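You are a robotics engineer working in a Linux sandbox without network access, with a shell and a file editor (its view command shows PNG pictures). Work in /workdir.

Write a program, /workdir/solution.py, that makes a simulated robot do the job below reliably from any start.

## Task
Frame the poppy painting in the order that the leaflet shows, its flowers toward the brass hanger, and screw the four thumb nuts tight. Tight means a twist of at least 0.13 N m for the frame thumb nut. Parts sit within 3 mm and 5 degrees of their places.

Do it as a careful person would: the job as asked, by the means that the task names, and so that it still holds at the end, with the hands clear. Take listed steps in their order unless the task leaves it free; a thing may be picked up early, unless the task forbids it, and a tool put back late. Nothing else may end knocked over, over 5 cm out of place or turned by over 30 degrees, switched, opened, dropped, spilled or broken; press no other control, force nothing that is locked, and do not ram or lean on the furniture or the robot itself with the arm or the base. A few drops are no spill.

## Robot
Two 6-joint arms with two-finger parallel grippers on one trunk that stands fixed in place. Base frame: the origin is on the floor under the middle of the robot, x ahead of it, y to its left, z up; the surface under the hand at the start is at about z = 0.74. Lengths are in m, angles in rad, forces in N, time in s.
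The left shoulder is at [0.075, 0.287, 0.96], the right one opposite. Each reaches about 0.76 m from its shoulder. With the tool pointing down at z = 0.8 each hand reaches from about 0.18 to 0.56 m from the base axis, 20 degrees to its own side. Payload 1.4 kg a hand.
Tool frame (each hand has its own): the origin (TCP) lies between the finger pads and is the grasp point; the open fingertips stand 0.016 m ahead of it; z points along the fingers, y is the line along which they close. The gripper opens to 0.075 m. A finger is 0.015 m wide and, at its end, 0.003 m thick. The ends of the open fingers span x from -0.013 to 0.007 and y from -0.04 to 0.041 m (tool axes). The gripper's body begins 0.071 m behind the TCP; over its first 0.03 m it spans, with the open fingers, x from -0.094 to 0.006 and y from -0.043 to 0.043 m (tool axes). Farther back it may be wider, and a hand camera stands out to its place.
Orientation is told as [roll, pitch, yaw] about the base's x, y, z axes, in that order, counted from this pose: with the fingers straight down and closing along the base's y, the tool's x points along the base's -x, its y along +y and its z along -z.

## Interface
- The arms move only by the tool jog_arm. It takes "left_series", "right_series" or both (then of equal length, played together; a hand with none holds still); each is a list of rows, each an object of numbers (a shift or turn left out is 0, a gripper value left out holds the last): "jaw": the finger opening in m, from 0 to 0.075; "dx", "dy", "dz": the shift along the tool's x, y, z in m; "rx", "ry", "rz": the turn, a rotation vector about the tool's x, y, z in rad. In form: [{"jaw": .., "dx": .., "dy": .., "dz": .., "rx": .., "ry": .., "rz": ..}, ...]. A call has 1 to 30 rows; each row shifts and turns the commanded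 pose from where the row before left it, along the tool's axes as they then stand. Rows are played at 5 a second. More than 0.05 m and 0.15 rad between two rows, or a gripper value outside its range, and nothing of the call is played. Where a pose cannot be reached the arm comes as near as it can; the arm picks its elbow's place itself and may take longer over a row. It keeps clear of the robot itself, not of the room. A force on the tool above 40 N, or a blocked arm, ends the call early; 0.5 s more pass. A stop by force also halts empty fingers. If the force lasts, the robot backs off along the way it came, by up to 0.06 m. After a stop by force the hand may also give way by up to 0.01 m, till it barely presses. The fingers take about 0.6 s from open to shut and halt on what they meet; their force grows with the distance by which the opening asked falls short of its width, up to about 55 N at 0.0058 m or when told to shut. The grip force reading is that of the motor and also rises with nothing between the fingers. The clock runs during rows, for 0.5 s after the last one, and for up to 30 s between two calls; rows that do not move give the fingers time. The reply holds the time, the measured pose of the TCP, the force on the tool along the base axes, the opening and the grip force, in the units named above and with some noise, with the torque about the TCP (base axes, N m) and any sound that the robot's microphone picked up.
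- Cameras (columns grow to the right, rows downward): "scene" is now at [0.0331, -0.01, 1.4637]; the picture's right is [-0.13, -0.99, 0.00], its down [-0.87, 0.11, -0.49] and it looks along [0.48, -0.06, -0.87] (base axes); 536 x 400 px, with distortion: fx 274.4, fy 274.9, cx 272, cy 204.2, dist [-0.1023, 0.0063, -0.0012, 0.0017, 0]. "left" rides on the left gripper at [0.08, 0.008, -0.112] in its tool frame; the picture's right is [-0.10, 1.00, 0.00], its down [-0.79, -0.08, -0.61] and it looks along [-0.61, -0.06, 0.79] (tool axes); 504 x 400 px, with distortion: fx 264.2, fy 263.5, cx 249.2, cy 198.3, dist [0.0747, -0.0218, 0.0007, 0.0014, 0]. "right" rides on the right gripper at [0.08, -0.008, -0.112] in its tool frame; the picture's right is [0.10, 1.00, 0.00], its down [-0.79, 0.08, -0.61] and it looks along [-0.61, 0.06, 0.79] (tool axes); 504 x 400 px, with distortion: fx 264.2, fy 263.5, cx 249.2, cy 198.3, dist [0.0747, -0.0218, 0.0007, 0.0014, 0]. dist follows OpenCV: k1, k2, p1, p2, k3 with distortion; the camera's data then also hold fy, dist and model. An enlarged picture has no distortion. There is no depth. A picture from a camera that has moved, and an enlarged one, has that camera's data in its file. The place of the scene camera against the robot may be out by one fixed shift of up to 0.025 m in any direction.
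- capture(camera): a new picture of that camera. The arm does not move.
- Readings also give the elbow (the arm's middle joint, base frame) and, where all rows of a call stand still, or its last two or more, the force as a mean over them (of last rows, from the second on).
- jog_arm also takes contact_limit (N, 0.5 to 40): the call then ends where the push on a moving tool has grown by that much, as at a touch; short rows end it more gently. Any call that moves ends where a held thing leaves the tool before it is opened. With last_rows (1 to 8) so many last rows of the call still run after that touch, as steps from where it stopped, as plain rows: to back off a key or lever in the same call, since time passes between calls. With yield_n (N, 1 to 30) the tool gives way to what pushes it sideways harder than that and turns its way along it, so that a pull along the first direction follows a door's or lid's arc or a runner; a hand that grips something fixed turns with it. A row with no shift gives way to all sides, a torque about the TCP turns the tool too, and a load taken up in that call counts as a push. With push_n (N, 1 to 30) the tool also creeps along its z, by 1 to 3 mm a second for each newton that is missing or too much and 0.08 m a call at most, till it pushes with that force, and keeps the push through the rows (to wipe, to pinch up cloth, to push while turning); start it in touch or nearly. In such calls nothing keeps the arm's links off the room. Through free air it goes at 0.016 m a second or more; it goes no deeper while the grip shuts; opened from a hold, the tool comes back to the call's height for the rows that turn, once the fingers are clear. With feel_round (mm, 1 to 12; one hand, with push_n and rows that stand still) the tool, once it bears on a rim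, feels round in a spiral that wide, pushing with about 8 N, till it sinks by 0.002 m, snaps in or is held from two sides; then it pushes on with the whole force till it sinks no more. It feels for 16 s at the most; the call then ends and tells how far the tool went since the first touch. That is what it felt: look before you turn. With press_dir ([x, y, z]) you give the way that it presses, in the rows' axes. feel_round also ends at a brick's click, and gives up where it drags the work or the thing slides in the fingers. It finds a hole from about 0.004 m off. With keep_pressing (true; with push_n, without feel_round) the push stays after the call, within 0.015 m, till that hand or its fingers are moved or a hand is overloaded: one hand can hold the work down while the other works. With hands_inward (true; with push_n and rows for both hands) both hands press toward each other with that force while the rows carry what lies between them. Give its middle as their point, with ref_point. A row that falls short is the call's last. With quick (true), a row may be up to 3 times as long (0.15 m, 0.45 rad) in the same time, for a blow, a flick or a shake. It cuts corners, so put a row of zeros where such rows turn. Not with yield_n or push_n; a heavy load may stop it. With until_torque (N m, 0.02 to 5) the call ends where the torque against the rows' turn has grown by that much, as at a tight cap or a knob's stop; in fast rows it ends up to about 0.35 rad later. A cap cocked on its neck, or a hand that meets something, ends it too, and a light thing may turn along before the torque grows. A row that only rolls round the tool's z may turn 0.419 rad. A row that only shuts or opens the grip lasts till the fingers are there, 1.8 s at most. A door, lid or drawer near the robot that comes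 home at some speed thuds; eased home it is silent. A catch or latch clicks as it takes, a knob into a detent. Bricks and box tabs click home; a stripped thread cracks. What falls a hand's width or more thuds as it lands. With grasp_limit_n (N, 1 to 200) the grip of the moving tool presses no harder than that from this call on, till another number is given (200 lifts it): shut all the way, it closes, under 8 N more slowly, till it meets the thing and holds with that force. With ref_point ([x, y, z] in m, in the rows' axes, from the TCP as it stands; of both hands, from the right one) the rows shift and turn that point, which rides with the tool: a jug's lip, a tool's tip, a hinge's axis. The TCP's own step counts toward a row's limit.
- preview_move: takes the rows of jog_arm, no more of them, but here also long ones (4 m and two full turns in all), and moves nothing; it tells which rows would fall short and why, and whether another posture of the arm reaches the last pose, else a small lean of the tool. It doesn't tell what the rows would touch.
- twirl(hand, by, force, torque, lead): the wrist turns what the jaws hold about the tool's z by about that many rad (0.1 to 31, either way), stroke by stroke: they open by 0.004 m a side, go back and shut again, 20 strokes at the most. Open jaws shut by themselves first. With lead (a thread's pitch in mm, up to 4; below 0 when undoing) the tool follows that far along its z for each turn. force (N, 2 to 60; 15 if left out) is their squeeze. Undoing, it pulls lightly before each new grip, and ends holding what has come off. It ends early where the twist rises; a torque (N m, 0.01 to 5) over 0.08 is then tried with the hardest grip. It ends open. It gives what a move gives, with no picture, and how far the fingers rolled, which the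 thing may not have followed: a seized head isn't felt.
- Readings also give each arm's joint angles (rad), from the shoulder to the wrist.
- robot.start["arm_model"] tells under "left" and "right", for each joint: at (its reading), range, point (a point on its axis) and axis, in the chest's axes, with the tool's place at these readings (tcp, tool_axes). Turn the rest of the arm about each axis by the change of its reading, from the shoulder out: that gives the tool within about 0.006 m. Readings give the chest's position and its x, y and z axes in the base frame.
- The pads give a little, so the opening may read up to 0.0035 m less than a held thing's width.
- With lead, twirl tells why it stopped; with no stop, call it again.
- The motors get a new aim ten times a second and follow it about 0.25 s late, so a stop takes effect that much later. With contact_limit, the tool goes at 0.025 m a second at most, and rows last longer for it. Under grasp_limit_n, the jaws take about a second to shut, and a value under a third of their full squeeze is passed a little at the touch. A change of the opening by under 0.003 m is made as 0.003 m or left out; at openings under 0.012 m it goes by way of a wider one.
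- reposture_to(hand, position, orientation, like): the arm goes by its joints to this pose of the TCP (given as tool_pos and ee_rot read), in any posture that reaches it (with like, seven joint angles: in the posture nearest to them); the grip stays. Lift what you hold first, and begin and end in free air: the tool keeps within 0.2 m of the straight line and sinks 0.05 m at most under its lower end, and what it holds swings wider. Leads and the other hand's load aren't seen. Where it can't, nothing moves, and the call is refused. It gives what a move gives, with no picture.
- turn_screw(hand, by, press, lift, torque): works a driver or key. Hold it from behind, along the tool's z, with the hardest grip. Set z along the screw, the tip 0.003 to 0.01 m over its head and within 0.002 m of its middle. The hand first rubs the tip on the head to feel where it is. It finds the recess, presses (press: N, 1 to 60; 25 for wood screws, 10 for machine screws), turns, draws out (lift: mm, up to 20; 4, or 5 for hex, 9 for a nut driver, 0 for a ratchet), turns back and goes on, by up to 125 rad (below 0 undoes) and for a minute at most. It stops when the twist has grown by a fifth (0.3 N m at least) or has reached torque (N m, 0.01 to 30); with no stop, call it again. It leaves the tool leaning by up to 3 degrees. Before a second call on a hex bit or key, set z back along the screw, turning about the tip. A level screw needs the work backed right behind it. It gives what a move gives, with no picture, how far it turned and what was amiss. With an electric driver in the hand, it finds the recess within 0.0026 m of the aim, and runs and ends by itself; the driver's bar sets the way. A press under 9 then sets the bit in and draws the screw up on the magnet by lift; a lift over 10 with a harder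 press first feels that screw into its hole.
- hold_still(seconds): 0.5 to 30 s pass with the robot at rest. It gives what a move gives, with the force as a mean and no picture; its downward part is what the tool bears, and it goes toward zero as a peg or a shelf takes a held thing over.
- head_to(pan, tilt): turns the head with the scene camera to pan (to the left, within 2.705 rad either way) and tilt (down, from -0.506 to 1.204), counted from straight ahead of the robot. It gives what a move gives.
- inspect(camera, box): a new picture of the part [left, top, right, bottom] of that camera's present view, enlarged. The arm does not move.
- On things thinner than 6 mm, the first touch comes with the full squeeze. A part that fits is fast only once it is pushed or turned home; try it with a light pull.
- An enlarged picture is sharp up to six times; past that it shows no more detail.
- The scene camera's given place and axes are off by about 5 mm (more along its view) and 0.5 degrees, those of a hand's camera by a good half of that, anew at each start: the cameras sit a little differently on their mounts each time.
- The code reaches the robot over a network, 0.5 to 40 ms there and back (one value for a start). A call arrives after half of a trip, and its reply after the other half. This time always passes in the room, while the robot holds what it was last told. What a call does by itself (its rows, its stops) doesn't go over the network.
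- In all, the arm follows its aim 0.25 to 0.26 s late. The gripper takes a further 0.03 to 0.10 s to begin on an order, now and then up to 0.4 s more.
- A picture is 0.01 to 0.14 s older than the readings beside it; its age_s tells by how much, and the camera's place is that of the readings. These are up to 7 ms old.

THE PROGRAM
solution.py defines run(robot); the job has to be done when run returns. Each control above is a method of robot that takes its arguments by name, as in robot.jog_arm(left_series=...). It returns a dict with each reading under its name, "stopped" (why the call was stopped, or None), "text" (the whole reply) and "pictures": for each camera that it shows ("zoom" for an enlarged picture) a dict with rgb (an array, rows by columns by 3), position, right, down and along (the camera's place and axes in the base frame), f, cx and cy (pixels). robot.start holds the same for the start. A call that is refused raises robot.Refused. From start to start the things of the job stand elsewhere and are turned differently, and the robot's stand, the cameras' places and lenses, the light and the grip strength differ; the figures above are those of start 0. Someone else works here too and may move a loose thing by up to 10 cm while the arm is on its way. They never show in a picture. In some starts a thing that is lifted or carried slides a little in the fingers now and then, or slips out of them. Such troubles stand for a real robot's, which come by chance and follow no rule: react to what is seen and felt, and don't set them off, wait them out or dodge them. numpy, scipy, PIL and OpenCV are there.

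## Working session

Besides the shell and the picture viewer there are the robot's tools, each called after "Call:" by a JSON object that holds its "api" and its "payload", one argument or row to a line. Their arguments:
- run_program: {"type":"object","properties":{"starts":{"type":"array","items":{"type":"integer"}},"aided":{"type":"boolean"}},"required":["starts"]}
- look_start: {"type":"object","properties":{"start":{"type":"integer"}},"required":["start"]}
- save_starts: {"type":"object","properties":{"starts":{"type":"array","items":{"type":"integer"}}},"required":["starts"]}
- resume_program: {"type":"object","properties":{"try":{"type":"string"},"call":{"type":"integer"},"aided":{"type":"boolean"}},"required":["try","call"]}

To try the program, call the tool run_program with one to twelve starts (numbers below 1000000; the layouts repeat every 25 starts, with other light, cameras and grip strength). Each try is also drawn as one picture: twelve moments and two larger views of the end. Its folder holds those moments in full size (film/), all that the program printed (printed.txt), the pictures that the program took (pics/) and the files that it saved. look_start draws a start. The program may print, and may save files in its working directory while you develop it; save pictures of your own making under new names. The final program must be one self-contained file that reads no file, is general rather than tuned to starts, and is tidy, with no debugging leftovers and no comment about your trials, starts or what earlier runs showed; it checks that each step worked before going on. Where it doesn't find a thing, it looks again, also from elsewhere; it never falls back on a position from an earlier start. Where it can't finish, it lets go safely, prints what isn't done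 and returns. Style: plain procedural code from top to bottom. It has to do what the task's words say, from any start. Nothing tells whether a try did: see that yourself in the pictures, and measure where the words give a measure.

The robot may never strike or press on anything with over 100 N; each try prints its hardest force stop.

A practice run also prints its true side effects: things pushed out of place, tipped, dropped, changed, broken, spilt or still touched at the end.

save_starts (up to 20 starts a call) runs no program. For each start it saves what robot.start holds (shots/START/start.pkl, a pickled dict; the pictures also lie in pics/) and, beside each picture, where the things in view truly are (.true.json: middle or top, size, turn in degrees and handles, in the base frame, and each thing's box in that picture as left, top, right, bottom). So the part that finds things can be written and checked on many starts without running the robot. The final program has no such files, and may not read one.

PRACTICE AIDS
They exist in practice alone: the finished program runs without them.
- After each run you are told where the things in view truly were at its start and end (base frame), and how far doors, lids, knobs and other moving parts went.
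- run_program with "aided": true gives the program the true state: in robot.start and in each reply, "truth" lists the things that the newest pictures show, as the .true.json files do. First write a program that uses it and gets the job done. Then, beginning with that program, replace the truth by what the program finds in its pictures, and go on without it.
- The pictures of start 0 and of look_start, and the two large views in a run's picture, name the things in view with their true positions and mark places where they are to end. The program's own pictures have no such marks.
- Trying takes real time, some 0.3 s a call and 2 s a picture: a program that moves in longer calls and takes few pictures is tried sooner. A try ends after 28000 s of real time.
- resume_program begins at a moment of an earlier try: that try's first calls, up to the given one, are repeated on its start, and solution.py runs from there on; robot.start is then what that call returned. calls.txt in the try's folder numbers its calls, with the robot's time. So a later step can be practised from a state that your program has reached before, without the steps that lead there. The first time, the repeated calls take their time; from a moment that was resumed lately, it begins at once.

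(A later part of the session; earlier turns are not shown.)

View /workdir/runs/053_start160/film.png

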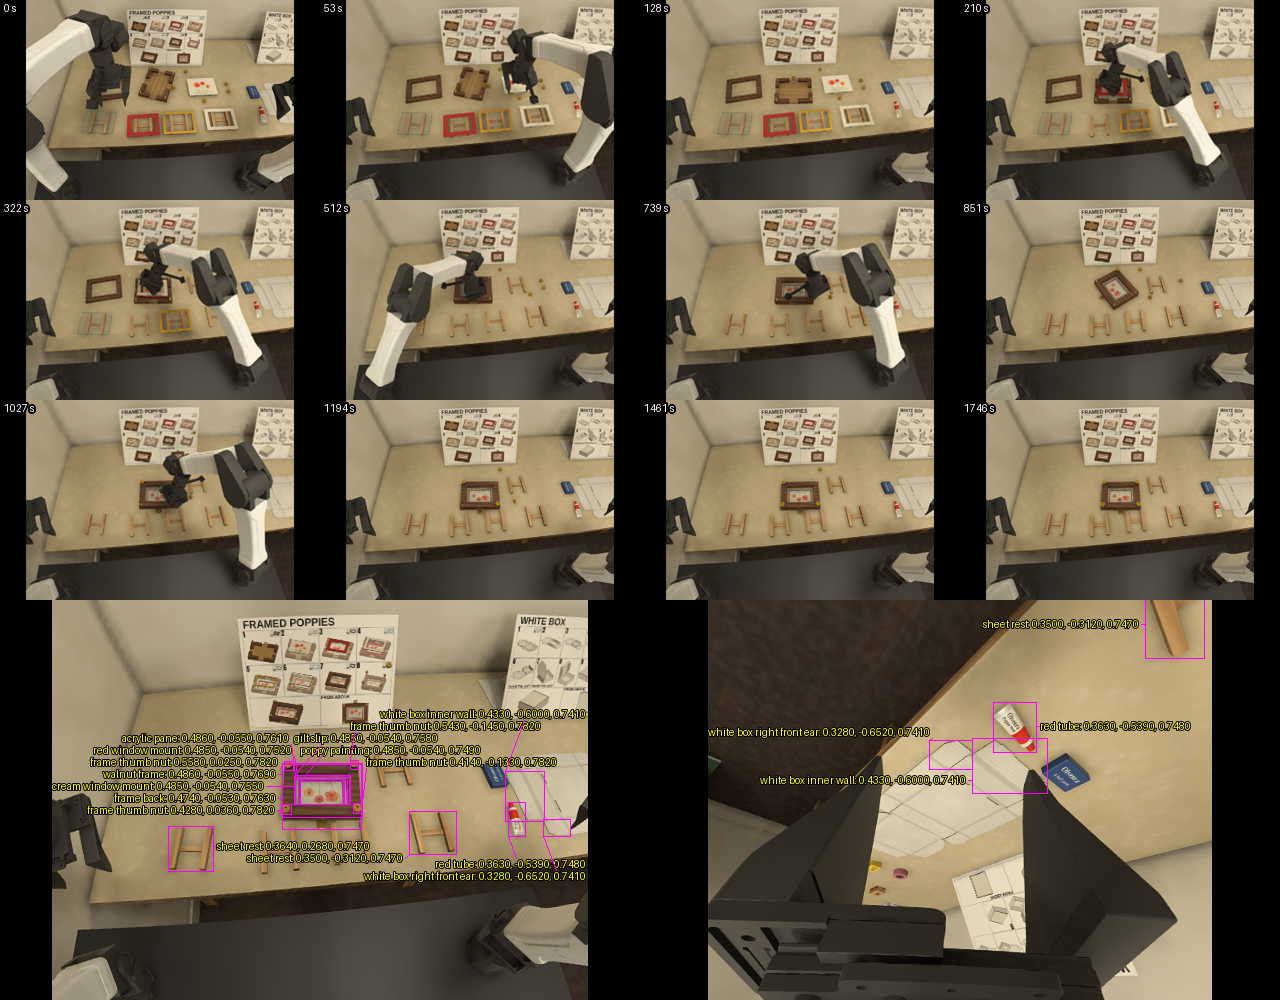

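```bash
cd /workdir/dev && wc -l *.py && cat nut.py
```

```text
   208 act.py
    71 aided.py
    15 chk.py
   350 ctl.py
    30 dbg.py
    17 draw.py
   143 e40.py
   489 e41.py
    73 e42.py
    23 e43.py
   223 e44.py
    62 e45.py
    37 e60.py
    11 e61.py
    55 e62.py
     3 ed.py
    34 exp1.py
    22 exp10.py
    16 exp11.py
    18 exp12.py
    32 exp13.py
    11 exp14.py
    12 exp15.py
    18 exp16.py
    20 exp17.py
    16 exp18.py
    16 exp19.py
    18 exp2.py
    22 exp20.py
    27 exp21.py
     8 exp22.py
    18 exp23.py
    19 exp24.py
    20 exp25.py
    44 exp3.py
    19 exp30.py
    32 exp31.py
    25 exp4.py
     9 exp5.py
    27 exp6.py
     7 exp7.py
    33 exp8.py
    23 exp9.py
   306 find.py
    84 geo.py
    75 kin.py
   367 lay.py
     9 layouts.py
    63 lib0.py
    38 m1.py
    81 main.py
   359 nut.py
    44 p1.py
    21 p10.py
     8 p11.py
    10 p12.py
     7 p2.py
    17 p3.py
     6 p4.py
     6 p5.py
     6 p6.py
    20 p7.py
    11 p8.py
     7 p9.py
   213 plan.py
    10 res.py
    77 shove.py
    15 show.py
    19 strip.py
    11 t1.py
    27 t10.py
    12 t11.py
    25 t12.py
    13 t13.py
    27 t14.py
     7 t15.py
    21 t16.py
    19 t17.py
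    16 t18.py
    18 t19.py
    66 t2.py
    25 t20.py
    11 t21.py
    51 t3.py
    22 t30.py
    36 t31.py
    25 t4.py
    10 t40.py
     6 t41.py
    23 t42.py
    17 t43.py
    15 t44.py
    15 t5.py
    23 t50.py
    18 t51.py
    20 t52.py
    17 t53.py
    12 t54.py
    27 t55.py
    16 t56.py
    13 t57.py
    19 t6.py
    34 t7.py
    25 t8.py
    12 t9.py
    75 trail.py
    31 util.py
   409 vis.py
  5524 total


# ---------------------------------------------------------------- the nuts

NUT_JAW, NUT_LEAN = 0.04, 0.26
HEADINGS = np.radians(np.arange(-150, 151, 5))
LEANS = (NUT_LEAN, 0.38, 0.5, 0.1, -0.05, 0.62, 0.74, 0.82, 0.88, 0.92, 0.95, 0.98)
SWINGS = {1: list(zip(LEANS, LEANS)), -1: [(-0.5, 0.9), (0.9, -0.5)],
          0: [(-0.2, 0.8), (0.1, 0.88), (0.7, -0.2), (0.4, -0.45), (0.9, 0.0), (-0.45, 0.5), (0.2, -0.5), (0.1, 0.1), (0.5, 0.5)]}
PITCH, FREE_TURNS, SEATED, MOST_TURNS = 0.0008, 5.2, 5.9, 12
TIGHT = 0.22


def nut_grips(foot, headings, lean):
    """Tool poses round a nut. The fingertips stay low, unless the hand leans so far that its camera needs the room."""
    R, higher = tool_axes(headings, lean), 0.05 * max(lean - 0.88, 0)
    corner = spin(2, headings) @ [0.0045 * lean + 0.4 * higher - 0.0068, 0, 0.0028 + higher + 0.011 * max(-lean, 0)]
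    return pose(foot + corner - R @ [0.006, 0, TIP], R)


def foot_of(T):
    """The point under a nut from which its grips are reckoned."""
    return apply(T, NUT_MIDDLE) - (NUT_MIDDLE if T[2, 2] > -0.5 else NUT_H * UP - NUT_MIDDLE)


def nut_pick(hand, name, things):
    """The best way to straddle a nut: its ease, the tool's pose, the width, and the leans to take and to set it down with.

    One that lies on its rim is taken along its axis, to be swung upright. Failing that it is taken by its faces.
    """
    T, best = W.parts[name]['T'], SimpleNamespace(score=0.0)
    headings, on_rim = bearing(hand, foot_of(T)) + HEADINGS, abs(T[2, 2]) < 0.5
    ahead, offsets = spin(2, headings)[..., 0], np.array([0, -1, 1, -2, 2])[:1 + 4 * on_rim, None] * 0.0022
    for lean, later in SWINGS[round(T[2, 2])]:
        low = nut_grips(foot_of(T) + offsets[..., None] * ahead, headings, lean)
        askew = (ahead @ T[:3, 2]) ** 2 / 2 if later == lean else on_rim - np.sign(later - lean) * ahead @ T[:3, 2]
        score = np.minimum(ease(hand, [(low, NUT_JAW, things), (shifted(low, 0.06 * UP), NUT_JAW, things)]), 1 - askew / 0.04)
        k = (np.minimum(score, 0.7) - 0.1 * np.abs(HEADINGS - (0, 0, 1.3, -1.3, 2)[W.attempt]) - 10 * askew - 30 * np.abs(offsets)).argmax()
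        if score.flat[k] > best.score:
            best = SimpleNamespace(score=score.flat[k], grip=low.reshape(-1, 4, 4)[k], lean=lean, later=later,
                                   width=NUT_H if on_rim and later == lean else 2 * NUT_R)
        if best.score > 0.4:
            break
    return best


def widest_stroke(hand, foot, things):
    """The lean, and the first and last heading, of a long turn round a nut. The longer it is, the easier it has to be."""
    headings = bearing(hand, foot) + HEADINGS
    scores = {lean: ease(hand, [(nut_grips(foot, headings, lean), NUT_JAW, things)]) for lean in LEANS[:3]}
    for count, lean in itertools.product(range(42, 11, -2), scores):
        worst = np.lib.stride_tricks.sliding_window_view(scores[lean] - 0.01 * np.abs(HEADINGS), count + 1).min(1)
        if worst.max() > max(0.15, 0.026 * (count - 18) + 0.8 * (lean - NUT_LEAN)):
            return lean, headings[worst.argmax() + count], headings[worst.argmax()]
    return 0.0, 0.0, 0.0


def see_nut(hand, T, reach):
    """How far a nut is from a pose, as the hand's camera shows it. None if it does not show.

    The top of an upright nut also tells its distance, unless it is seen from a low angle.
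    """
    top = apply(T, NUT_H * UP)
    view = enlarge(hand, top + SQUARE * (reach + 0.012))
    ray = top - view['T'][:3, 3]
    rough, score = match_nut(view, [T], reach)
    if T[2, 2] < 0.5 or -ray[2] < 0.33 * norm(ray):
        trail('nut outline', gap(T, rough)[:3] * 1000, score=score, views=[view], things=([part('nut', rough)], []))
        return gap(T, rough)[:3] if score > 0.55 else None
    near = apply(rough, NUT_H * UP) if reach > 0.01 else top
    seen, clarity = find_nut(view, find_nut(view, near, min(reach, 0.008))[0], 0.004)
    trail('nut seen', (seen - top) * 1000, clarity=clarity, score=score, views=[view], things=([part('nut', pose(seen - NUT_H * UP))], []))
    return seen - top if clarity > 0.7 and score > 0.35 and norm(seen - top) < reach + 0.012 else None


def sight_nut(hand, T, reach):
    """Make the hand's pose agree with a nut's. Returns whether the nut shows."""
    shift = see_nut(hand, T, reach)
    if shift is not None:
        W.arms[hand].fix = pose(-shift) @ W.arms[hand].fix
    return shift is not None


def straddle(hand, T, grip):
    """Bring the open fingers down to a grip, on either side of a nut at the pose T."""
    use(hand)
    travel(hand, shifted(grip, 0.065 * UP), NUT_JAW)
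    if not sight_nut(hand, T, 0.02):
        raise Setback('a nut is not where it was')
    for height in (0.016, 0.002):
        line(hand, shifted(grip, height * UP), 0.007)
        take_up_miss(hand, 0.8)
        sight_nut(hand, T, 0.008)
    line(hand, grip, 0.003)
    miss = miss_of(hand, grip)
    trail('straddle', miss * 1000)
    if norm(miss[:2]) > 0.007 or miss[2] < -0.006:
        raise Setback('the fingers do not come down round a nut')


def touch_down(hand, T):
    """Lower the tool to a pose and on, until what it holds bears on something."""
    line(hand, T, 0.003)
    heights = [tool(hand)[2, 3]]
    while len(heights) < 3 or heights[-3] - heights[-1] > 0.0018:
        if len(heights) > 9:
            raise Setback('the nut meets nothing where it is put down')
        rise(hand, -0.003, 0.002)
        heights.append(tool(hand)[2, 3])
        trail('down', (heights[-2] - heights[-1]) * 1000)


def lift_nut(hand, name, pick):
    arm = W.arms[hand]
    straddle(hand, W.parts[name]['T'], pick.grip)
    grasp(hand, pick.width, 25)
    load = inv(tool(hand)) @ W.parts[name]['T']
    arm.load = (name, shifted(load, [0, -apply(load, NUT_MIDDLE)[1], 0]))
    rise(hand, 0.05)


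def fetch(hand, name, pick):
    """Bring a nut to a free place within easy reach. A change of the lean turns it toward upright on the way."""
    things = obstacles([name])
    places = np.r_[place_of(name)[:2], TABLE] + lattice((0.35, 0.025), (0.25, 0.025), (0, 1))
    places = places[(np.abs(reach_to(hand, places) - 0.44) < 0.08) & (np.abs(places[:, 1]) < 0.4)]
    places = places[distance(places + 0.005 * UP, things, 0.05) > 0.035][:, None]
    turns = np.arange(-3, 4) * 0.5
    headings = np.array([bearing(hand, place[0]) + turns for place in places])
    score = ease(hand, [(shifted(nut_grips(places, headings, angle), up * UP), NUT_JAW, things)
                        for angle in (pick.later, NUT_LEAN) for up in (0, 0.06)])
    merit = np.minimum(score, 0.6) - norm(places - place_of(name), axis=-1) - 0.05 * np.abs(turns)
    i, j = np.unravel_index(merit.argmax(), merit.shape)
    trail('FETCH', name, pick.lean, pick.later, places[i] * 1000, turns[j], score[i, j])
    if score[i, j] <= 0:
        raise Setback('there is no room to put a nut down')
    lift_nut(hand, name, pick)
    grip = nut_grips(places[i, 0], headings[i, j], pick.later)
    travel(hand, shifted(grip, 0.04 * UP))
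    touch_down(hand, shifted(grip, 0.005 * UP))
    W.arms[hand].load = None
    set_jaw(hand, NUT_JAW, 3)
    rise(hand, 0.06)
    survey()


def take_nut(hand):
    """Pick up a loose nut. Those near the frame go first, as they would be in the way."""
    for _ in range(6):
        picks = {name: nut_pick(hand, name, obstacles([name])) for name in loose_nuts()}
        names = [name for name in picks if picks[name].score > 0]
        if not names:
            raise Setback('no loose nut is within reach')
        name = min(names, key=lambda name: (picks[name].lean != NUT_LEAN) + norm(place_of(name) - place_of('back')))
        trail('NUT', name, place_of(name) * 1000, W.parts[name]['T'][:3, 2], picks[name].score, picks[name].lean, picks[name].later)
        if picks[name].lean == NUT_LEAN:
            return lift_nut(hand, name, picks[name])
        fetch(hand, name, picks[name])
    raise Setback('a nut could not be set upright within easy reach')


def measure_nut(hand):
    """See how the held nut sits in the fingers, taking its height as known. Returns how far it has moved there."""
    arm = W.arms[hand]
    name, shift = arm.load[0], see_nut(hand, pose(place_of(arm.load[0])), 0.008)
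    if shift is None:
        return 0.0
    ray = place_of(name) + NUT_H * UP + shift - (tool(hand) @ arm.camera)[:3, 3]
    shift -= ray * shift[2] / ray[2]
    W.parts[name]['T'] = pose(place_of(name) + shift)
    hold(hand, name)
    trail('nut in hand', shift * 1000)
    return norm(shift)


def stud_approach(hand, k, B, things):
    """The ease of bringing a nut to a stud, the heading for it and the way from there to a spot on the frame."""
    foot = apply(B, SQUARE[k] * [STUD_X, STUD_Y, 0] + FRAME_TOP * UP)
    besides = (SQUARE[k] * [[-0.03, -0.003, 0], [-0.003, -0.03, 0]]) @ B[:3, :3].T
    headings = bearing(hand, foot) + HEADINGS
    low = nut_grips(foot, headings, NUT_LEAN)
    score = ease(hand, [(shifted(low, up * UP + aside), NUT_JAW, things) for up in (0.005, 0.045) for aside in (0, besides[:, None])])
    i, j = np.unravel_index((np.minimum(score, 0.7) - 0.1 * np.abs(HEADINGS)).argmax(), score.shape)
    return score[i, j], headings[j], besides[i]


def put_nut(hand, k):
    """Touch the frame with the held nut to learn its height, then slip it over a stud and let go."""
    arm, seen = W.arms[hand], [False]
    name, (_, heading, beside) = arm.load[0], stud_approach(hand, k, W.parts['back']['T'], obstacles(['back'] + held()))
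    R, ahead = tool_axes(heading, NUT_LEAN), rz(heading)[:, 0]

    def over(height, aside):
        return pose(stud(k, height) + aside - R @ arm.load[1][:3, 3], R)

    def foot():
        """The height of the nut's foot. Under pressure the links take up a sixth of what the readings fall short."""
        return place_of(name)[2] - TABLE + (tool(hand)[2, 3] - intended(hand)[2, 3]) / 6

    def sight_stud():
        view = enlarge(hand, stud(k) + SQUARE * 0.03)
        shift, score = find_pin(view, stud(k), STUD_R, STUD_H - FRAME_TOP, 0.009)
        trail('pin', shift * 1000, score=score, views=[view], things=([dict(W.parts['back'], T=shifted(W.parts['back']['T'], shift))], []))
        seen.append(score > 0.6)
        if seen[-1]:
            arm.fix = pose(-shift) @ arm.fix

    def learn_height():
        line(hand, over(STUD_H + 0.015, beside), 0.008)
        line(hand, over(FRAME_TOP + 0.012, beside), 0.008)
        take_up_miss(hand)
        touch_down(hand, over(FRAME_TOP, beside))
        trail('touch', (foot() - FRAME_TOP) * 1000, (tool(hand)[2, 3] - intended(hand)[2, 3]) * 1000)
        arm.fix = pose((FRAME_TOP - foot()) * UP) @ arm.fix
        line(hand, over(STUD_H + 0.015, beside), 0.008)

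    travel(hand, over(STUD_H + 0.025, beside))
    for along in 0.0004 + 0.0012 * np.array([0, 1, -1, 0, 2, -2, 0.5, -0.5, 1.5, -1.5]):
        def goal():
            return over(STUD_H + 0.017, along * ahead)

        def miss():
            return norm(miss_of(hand, goal(), arm.load[1][:3, 3])[:2]) if seen[-1] else 1.0

        if not seen[-1]:
            first_sight(hand, 'back')
        if measure_nut(hand) > 0.0015 or not seen[-1]:
            learn_height()
        settle(hand, goal, 0.012 * UP, lambda: miss() < 0.0006, sight_stud)
        trail('over stud', miss_of(hand, goal(), arm.load[1][:3, 3]) * 1000)
        if miss() > 0.002:
            continue
        carry_loads()
        rise(hand, STUD_H - 0.011 - foot(), 0.003)
        trail('ON STUD', round(along, 4), (foot() - STUD_H) * 1000, (place_of(name) - stud(k, STUD_H)) * 1000)
        true_nut(stud(k), k)
        if -0.0082 < foot() - STUD_H < -0.003:
            break
        rise(hand, 0.025, 0.008)
    else:
        put_back(hand)
        raise Setback('the nut does not go over its stud')
    arm.load = None
    set_jaw(hand, NUT_JAW, 3)
    del W.parts[name]
    rise(hand, 0.03)


def screw(hand, k):
    """Run a nut down in light strokes. Then turn it with the hardest grip, bit by bit, until the wrist feels it tight.

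    At the end the hand also presses down a little, so that the frame does not turn along.
    """
    arm = W.arms[hand]
    lean, first, last = widest_stroke(hand, stud(k), obstacles(['back']))
    trail('SCREW', k, lean, first, last)
    if first - last < 1.0:
        raise Setback('there is no room to turn a nut')
    marks, shifts = np.linspace(last, first, 4), np.zeros((4, 3))

    def foot(headings):
        """Where the nut is to the hand, whose error changes with its heading."""
        height = FRAME_TOP + max(0.005 - PITCH * W.turned.get(k, 0) / (2 * np.pi), 0)
        return stud(k, height) + np.transpose([np.interp(headings, marks, shift) for shift in shifts.T])

    def sweep(start, end, step, jaw=None, lower=0.0):
        headings = np.linspace(start, end, int(abs(end - start) / step) + 2)[1:]
        return through(hand, nut_grips(foot(headings) - lower * UP, headings, lean), jaw, quick=step > 0.12)

    def look(heading):
        for reach in (0.008, 0.016):
            shift = see_nut(hand, pose(foot(heading)), reach)
            if shift is not None:
                return shift
        return np.zeros(3)

    def twist():
        """How much more the wrist feels than in free turning. A high value is read three times."""
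        felt = [arm.twist - np.clip(np.median(free), 0.05, 0.12)]
        free.append(arm.twist)
        while felt[0] > TIGHT - 0.05 and len(felt) < 3:
            set_jaw(hand, 0.0, 1)
            felt.append(felt[0] + arm.twist - free[-1])
        trail('TURN', k, '%.2f' % (W.turned[k] / 2 / np.pi), now, twist=arm.twist, rise=np.array(felt), jaw=arm.jaw, F=_T['last'][hand + '_contact_force'])
        return np.mean(felt)

    straddle(hand, pose(foot(marks[1])), nut_grips(foot(marks[1]), marks[1], lean))
    W.turned.setdefault(k, 0.0)
    note_nuts()
    for i, j in ((1, 0), (0, 2), (2, 3)):
        sweep(marks[i], marks[j], 0.3)
        shifts[j] += look(marks[j])
    trail('shifts', shifts.ravel() * 1000)
    now, free, twists = first, [0.08], [0.0] * 8
    while k not in W.tight:
        if W.turned[k] > MOST_TURNS * 2 * np.pi:
            del W.turned[k]
            note_nuts()
            raise Setback('a nut has not caught its thread')
        if now < first:
            sweep(now, first - 0.3, 0.36, NUT_JAW)
            shifts += look(first - 0.3)
        sweep(first - 0.3, first, 0.08)
        trail('tracking', miss_of(hand, nut_grips(foot(first), first, lean)) * 1000)
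        hard = W.turned[k] > FREE_TURNS * 2 * np.pi - 0.5
        grasp(hand, 2 * NUT_R, 200 if hard else 8)
        now, stop = first, None
        while now > last + 0.05 and k not in W.tight and not stop:
            seating = W.turned[k] > SEATED * 2 * np.pi
            step = min(0.16 if seating else 0.3 if hard else np.inf, now - last)
            press = 0.022 + 0.01 * W.attempt if seating else 0.002 * (W.turned[k] == 0)
            stop = sweep(now, now - step, 0.1 if hard else 0.3, lower=press)
            now, W.turned[k] = now - step, W.turned[k] + step
            twists.append(twist() if hard else 0.0)
            if twists[-1] > TIGHT or np.mean(twists[-4:]) > TIGHT - 0.055:
                W.tight.append(k)
            elif min(twists[-7:]) > 0.07:
                stop = 'turning along'
        if seating:
            sweep(now, now, 0.1, lower=0.005)
        set_jaw(hand, NUT_JAW, 2)
        if stop == 'turning along':
            raise Setback('the frame turns along with a nut')
        true_nut(stud(k), k)
    rise(hand, 0.05)


def fasten(hand):
    """Put a nut on one more stud and screw it tight. If no bare stud or no nut can be got at, slide the frame first."""
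    bare = [k for k in range(4) if k not in W.tight]

    def stroke(k, B):
        foot, things = apply(B, SQUARE[k] * [STUD_X, STUD_Y, 0] + FRAME_TOP * UP), obstacles(['back'] + held())
        _, first, last = widest_stroke(hand, foot, things)
        return (first - last) * (stud_approach(hand, k, B, things)[0] > 0.25)

    def blocked(B):
        """For each loose nut, whether the hand cannot get at it."""
        frame = [dict(W.parts['back'], T=B)]
        return [nut_pick(hand, name, obstacles([name, 'back']) + frame).score <= 0 for name in loose_nuts()]

    def ending(poses):
        far = np.maximum(reach_to(hand, apply_each(poses, SQUARE[bare] * [STUD_X, STUD_Y, 0])) - 0.5, 0)
        nuts = apply_each(inv(poses), np.reshape([place_of(name) for name in loose_nuts()], (-1, 3)))
        room = norm(np.maximum(np.abs(nuts[..., :2]) - [FRAME_X, FRAME_Y], 0), axis=-1)
        return 20 * far.min(-1) + np.minimum(6 * far, 0.25 + far).sum(-1) + 8 * np.maximum(0.06 - room, 0).sum(-1)

    started, B = [k for k in bare if k in W.turned], W.parts['back']['T']
    if not (started or held()) and (max(stroke(k, B) for k in bare) < 2.4 or all(blocked(B))):
        slide_back(ending, lambda B: 0.05 * sum(4 - stroke(k, B) for k in bare) + 0.5 * np.mean(blocked(B) or 0))
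    k = max(started or bare, key=lambda k: stroke(k, W.parts['back']['T']))
    if not started:
        if not held():
            take_nut(hand)
        mark(f'nut{len(W.tight)}_held')
        put_nut(hand, k)
        mark(f'nut{len(W.tight)}_on')
    screw(hand, k)
    mark(f'nut{len(W.tight) - 1}_tight')
```

```bash
cd /workdir/dev && cat main.py && cat strip.py && cat head.txt && cat chk.py && cat res.sh && cat /tmp/tight.py
```

```text
# ---------------------------------------------------------------- the job

LOOKOUTS = np.array([(0.40, 0.2, 0, 0.2, 0), (0.42, 0.08, -0.9, 0.55, 0), (0.34, 0.12, 0.2, 0.1, -0.9),
                     (0.48, 0.2, 0.1, 0.6, 0.6)])


def calibrate(hand):
    """Learn where an arm truly is from four looks at the table."""
    arm, s, looks = W.arms[hand], SIDE[hand], []
    use(hand)
    for x, y, heading, lean, roll in LOOKOUTS + [0, 0, 0, 0.1, 0] * np.array(W.attempt % 3):
        travel(hand, pose([x, s * y, 0.9], tool_axes(s * heading, lean, s * roll)), OPEN)
        set_jaw(hand, OPEN, 1)
        looks.append((capture(hand), arm.q.copy(), arm.slack))
    find_fingertips(hand, [look[0] for look in looks])
    blind = finger_mask(dict(arm.whole, T=arm.camera), np.eye(4), arm.jaw)
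    for view, arm.q, arm.slack in looks:
        arm.fix = np.eye(4)
        locate(hand, dict(view, blind=blind), wide=0.09 if arm.notes else 0.16)
    trail('MODEL', hand, len(arm.notes), np.degrees(arm.model[:6]), arm.model[6:] * 1000)
    if len(arm.notes) < 2:
        raise Setback(f'the {hand} camera does not find the parts')


def insist(step, *arguments):
    """Carry out a step. After a setback, look at the table anew and try again."""
    for W.attempt in range(5):
        try:
            if W.attempt:
                for hand in SIDE:
                    back_off(hand)
            if W.attempt and step is not survey:
                survey()
            return step(*arguments)
        except (Setback, W.robot.Refused) as trouble:
            print('Setback:', trouble)
            trail('SETBACK', trouble)
            mark('setback')
    raise Setback('five tries in a row have failed')


def give_up(hand):
    try:
        put_back(hand)
        park(hand)
    except (Setback, W.robot.Refused) as trouble:
        print('Setback:', trouble)


def work():
    for name in LAYERS:
        if name not in W.laid:
            insist(stack, name)
    while len(W.tight) < 4:
        insist(survey)
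        insist(fasten, 'right')
    for hand in SIDE:
        park(hand)


def run(robot):
    robot = Spy(robot)
    vars(W).update(robot=robot, arms={hand: new_arm(robot.start, hand) for hand in SIDE}, parts={}, room=[],
                   scene_fix=np.eye(4), last='right', touched=set(), laid=[], turned={}, tight=[], attempt=0)
    try:
        insist(survey)
        for hand in SIDE:
            insist(calibrate, hand)
        mark('ready')
        insist(place_back)
        mark('placed')
        work()
        print('The painting is framed and the four nuts are tight.')
    except Setback as trouble:
        for hand in SIDE:
            give_up(hand)
        print(f'Stopped: {trouble}. Not laid:', ', '.join(n for n in LAYERS if n not in W.laid) or 'nothing',
              f'- nuts not tight: {4 - len(W.tight)}.')
    trail('END', W.laid, W.tight, _T.get('setbacks', 0))
"""Builds the final program from the dev parts, without the dev calls."""
import re,sys,ast
src=''.join(open(f'/workdir/dev/{n}.py').read() for n in 'geo kin vis ctl plan act find shove lay nut main'.split())
L=src.split('\n'); out=[]
for l in L:
    if re.match(r'\s*(trail|mark|true_pose|true_nut)\(',l) or l.strip()=='robot = Spy(robot)': continue
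    out.append(l)
# drop an else that has become empty
res=[]
for i,l in enumerate(out):
    if l.strip()=='else:':
        ind=len(l)-len(l.lstrip()); nxt=out[i+1]
        if len(nxt)-len(nxt.lstrip())<=ind: continue
    res.append(l)
src=open('/workdir/dev/head.txt').read()+'\n'.join(res)
src=re.sub(r'\n{4,}','\n\n\n',src)
ast.parse(src)
open(sys.argv[1] if len(sys.argv)>1 else '/workdir/solution.py','w').write(src)
print(len(src.split('\n')),'lines; longest',max(map(len,src.split('\n'))))
"""Frames the poppy painting: lays the five sheets and the frame on the back and screws the four thumb nuts tight.

The scene camera finds the parts; each hand's camera then places the hand against the part that it works on.
"""
import symtable,builtins,sys,ast
f=sys.argv[1] if len(sys.argv)>1 else '/workdir/solution.py'
src=open(f).read(); top=symtable.symtable(src,f,'exec')
defined={s.get_name() for s in top.get_symbols() if s.is_assigned() or s.is_imported() or s.is_namespace()}|set(dir(builtins))
used=set()
def walk(t):
    for s in t.get_symbols():
        if s.is_referenced() and (s.is_global() or t is top):
            used.add(s.get_name())
            if s.get_name() not in defined: print('undefined',s.get_name(),'in',t.get_name())
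    for c in t.get_children(): walk(c)
walk(top)
print('unused',sorted(n for n in defined-used-set(dir(builtins))))
names=[n.name for n in ast.parse(src).body if isinstance(n,ast.FunctionDef)]
print('dups',{n for n in names if names.count(n)>1})
#!/bin/bash
# res.sh RUN TAG [extra python line]
cat > res.py <<P

def run(robot):
    robot = unmark(robot, '$1', '$2')
    try:
        ${3:-pass}
        work()
        print('The painting is framed and the four nuts are tight.')
    except Setback as trouble:
        print('Stopped', trouble)
    trail('END', W.laid, W.tight, _T.get('setbacks',0))
P
./mk.sh geo kin vis ctl plan act find shove lay nut trail main res; grep "MARK $2 " ../runs/$1/trail.txt
import re,glob,sys
for f in sorted(glob.glob('/workdir/runs/%s*/trail.txt'%sys.argv[1])):
    L=open(f).read().split('\n'); print(f.split('/')[3])
    cur=[];tr=[]
    for l in L:
        if ' TURN ' in l:
            m=re.search(r'TURN \d ([\d.]+) .*twist=([-\d.]+) rise=\[([^\]]*)\]',l); cur.append((m[1],'/'.join('%d'%round(100*float(x)) for x in m[3].split())))
        if 'TRUE nut ' in l:
            m=re.search(r'yaw ([-\d.]+).*back \[(.*)\] ([-\d.]+)',l); tr.append((float(m[1]),m[2],float(m[3])))
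            if cur: cur.append((None,'|%d|'%float(m[3])))
        if '_tight' in l:
            print('  ',cur[-2][0],'back',tr[0][2],tr[-1][2],' '.join(c[1] for c in cur[-14:])); cur=[];tr=[]
```

```bash
cd /workdir/dev && python3 /tmp/tight.py 053; python3 /tmp/tight.py 052 | head -80
```

```text
053_start158
   6.21 back -102.0 -115.0 4 3 -4 -6 2 7 11 16 |-108| 4 25/17/14 21/22/21 28/21/19 |-115|
   6.20 back -115.0 -116.0 -3 4 -2 6 2 0 -1 -3 4 7 14 24/14/17 29/26/23 |-116|
   6.24 back 1.0 -7.0 8 -2 2 5 1 8 9 |1| 27/10/14 2 10 19/16/19 33/22/17 |-7|
   6.30 back -7.0 0.0 0 -2 3 -1 -2 0 -5 -1 -6 2 |-1| 24/15/11 27/23/19 |0|
053_start160
   6.42 back -95.0 -96.0 |-95| 2 -4 1 8 8 11 -8 6 24/15/16 22/20/14 26/21/16 29/22/23 |-96|
   6.19 back 86.0 85.0 3 -3 0 -6 5 -3 2 -6 -5 |85| 8 10 26/23/20 |85|
   6.26 back 85.0 86.0 5 0 0 -1 0 -3 |86| 6 13 10 -20 18/15/16 38/25/23 |86|
   6.38 back 86.0 85.0 0 -1 -1 -2 2 -2 -1 -3 8 15 |85| 7 24/23/21 |85|
053_start161
   6.34 back -100.0 -120.0 1 5 14 |-102| -16 12 16 19/11/8 5 25/15/12 21/18/16 23/16/10 31/25/19 |-120|
   6.16 back 120.0 114.0 7 1 4 3 1 2 -3 1 4 19/12/10 |115| 15 34/21/19 |114|
   6.39 back 114.0 53.0 8 |117| 23/14/14 -23 18/15/12 18/15/13 23/13/12 18/17/11 7 19/19/16 23/16/17 20/20/21 27/21/23 |53|
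   6.24 back 53.0 49.0 0 -5 1 -3 1 -5 6 |49| -1 7 4 21/22/18 38/29/24 |49|
053_start162
   6.46 back -84.0 -96.0 0 2 -1 1 -2 1 3 |-96| -2 9 17/9/13 17/14/18 24/26/26 |-96|
   6.24 back 80.0 78.0 3 -3 -1 -4 0 -3 2 |79| 2 8 5 17/14/16 28/25/21 |78|
   6.24 back 78.0 76.0 5 -1 1 1 -1 6 3 |78| 0 4 16 18/20/13 29/19/19 |76|
   6.15 back 76.0 77.0 |77| 1 1 0 -2 -2 2 1 5 -9 9 15 35/23/19 |77|
053_start165
   6.21 back -89.0 -89.0 -2 3 -1 1 -4 1 14 10 |-89| -5 12 19/17/16 22/23/26 |-89|
   6.16 back 14.0 14.0 3 3 2 0 -1 0 0 0 9 9 |14| 20/17/15 26/24/18 |14|
   6.63 back 14.0 15.0 -2 -1 -1 1 -1 -1 2 3 1 4 14 26/17/19 33/24/20 |15|
   6.14 back 175.0 176.0 -8 5 3 2 -2 2 0 -2 -1 9 25/20/19 |175| 26/21/22 |176|
053_start166
   6.21 back -91.0 -91.0 1 -6 -3 -2 -3 1 -2 0 |-91| 3 19/9/8 21/16/18 32/27/27 |-91|
   6.66 back -91.0 -88.0 1 0 0 5 1 3 -1 -1 -3 -2 23/12/11 31/13/15 25/24/19 |-88|
   6.26 back 169.0 171.0 1 -4 -2 -1 3 5 |171| 3 2 15 16 26/17/16 39/20/23 |171|
   6.42 back 171.0 168.0 |169| -5 4 -1 2 2 2 0 1 4 7 28/18/20 29/27/28 |168|
053_start167
   6.47 back -101.0 -102.0 -3 4 0 -5 3 -3 6 -1 3 5 13 25/22/18 38/28/32 |-102|
   6.29 back -102.0 -103.0 0 1 4 -1 1 2 -4 -1 2 |-104| 6 14 26/22/24 |-103|
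   6.24 back 29.0 32.0 -1 -1 3 -4 2 -4 -2 |32| 3 6 20/14/14 23/19/16 35/29/27 |32|
   6.21 back 32.0 31.0 3 2 8 -1 5 -4 1 -5 |31| 3 4 15 26/23/23 |31|
053_start168
   6.26 back -52.0 -50.0 1 -5 -3 -2 0 1 |-50| 13 14 7 3 24/20/16 34/25/23 |-50|
   6.24 back -50.0 -51.0 3 0 -1 3 -5 3 1 |-51| 21/11/11 8 22/9/10 19/23/19 43/29/30 |-51|
   6.24 back 66.0 66.0 -10 -3 -2 2 4 4 5 |66| 11 4 23/14/19 25/24/17 37/34/30 |66|
   6.40 back 66.0 70.0 -4 -2 1 -3 -1 -4 1 0 14 |70| 11 23/20/23 42/27/27 |70|
053_start169
   6.21 back 22.0 24.0 -4 4 2 -1 -3 0 -2 -4 |24| 3 6 17 36/25/23 |24|
   6.21 back 23.0 21.0 3 1 -2 -5 -2 -1 3 12 |21| 14 -8 19/16/19 35/31/25 |21|
   6.16 back -131.0 -134.0 1 2 4 -1 -4 -1 4 3 17/10/8 7 |-133| 25/22/15 38/28/27 |-134|
   6.44 back -134.0 -131.0 -3 1 4 0 -2 -1 1 4 9 19/18/20 10 9 29/20/23 |-131|
053_start170
   6.31 back -92.0 -106.0 -5 -4 11 4 |-92| 9 -5 10 16 14 23/16/18 19/16/11 33/27/20 |-106|
   6.24 back 32.0 31.0 -3 -1 -4 -3 -1 1 2 |31| 11 19/18/18 10 10 31/29/23 |31|
   6.19 back 31.0 37.0 1 0 -1 -4 -2 0 -5 1 1 |36| 20/7/12 21/21/21 34/31/31 |37|
   6.21 back 138.0 143.0 7 -1 -2 1 0 -2 -4 0 |143| 3 8 16 31/24/22 |143|
053_start172
   6.21 back -99.0 -100.0 2 2 -4 0 4 1 0 7 |-100| 15 -2 25/17/15 38/24/27 |-100|
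   6.14 back -100.0 -98.0 -2 1 -2 -6 -1 1 -4 2 6 16 9 |-98| 26/23/21 |-98|
   6.11 back -98.0 -98.0 4 1 2 -5 3 1 2 -1 4 2 6 5 28/21/19 |-98|
   6.19 back -55.0 -56.0 0 -3 3 -4 1 -1 3 13 14 |-56| 6 1 27/24/21 |-56|
053_start174
   6.24 back -89.0 -90.0 -1 -1 6 -2 7 -1 -1 |-90| 3 4 18/13/15 26/15/17 40/34/28 |-90|
   6.24 back -90.0 -88.0 4 -1 2 5 0 0 0 |-88| 0 0 13 26/20/17 47/34/33 |-88|
   6.20 back -88.0 -91.0 1 3 4 -5 2 0 -5 0 2 -1 14 11 35/21/22 |-91|
   6.39 back -33.0 -34.0 0 |-34| 0 -5 -1 7 6 5 1 7 22/14/15 23/17/18 24/24/23 |-34|
052_start133
   6.19 back 84.0 83.0 -4 -1 -4 3 -8 -6 0 -1 -1 5 |83| 15 33/20/19 |83|
   6.16 back 58.0 56.0 0 0 -3 0 -3 -4 -2 -1 3 21/9/10 |56| 25/19/18 36/35/29 |56|
```

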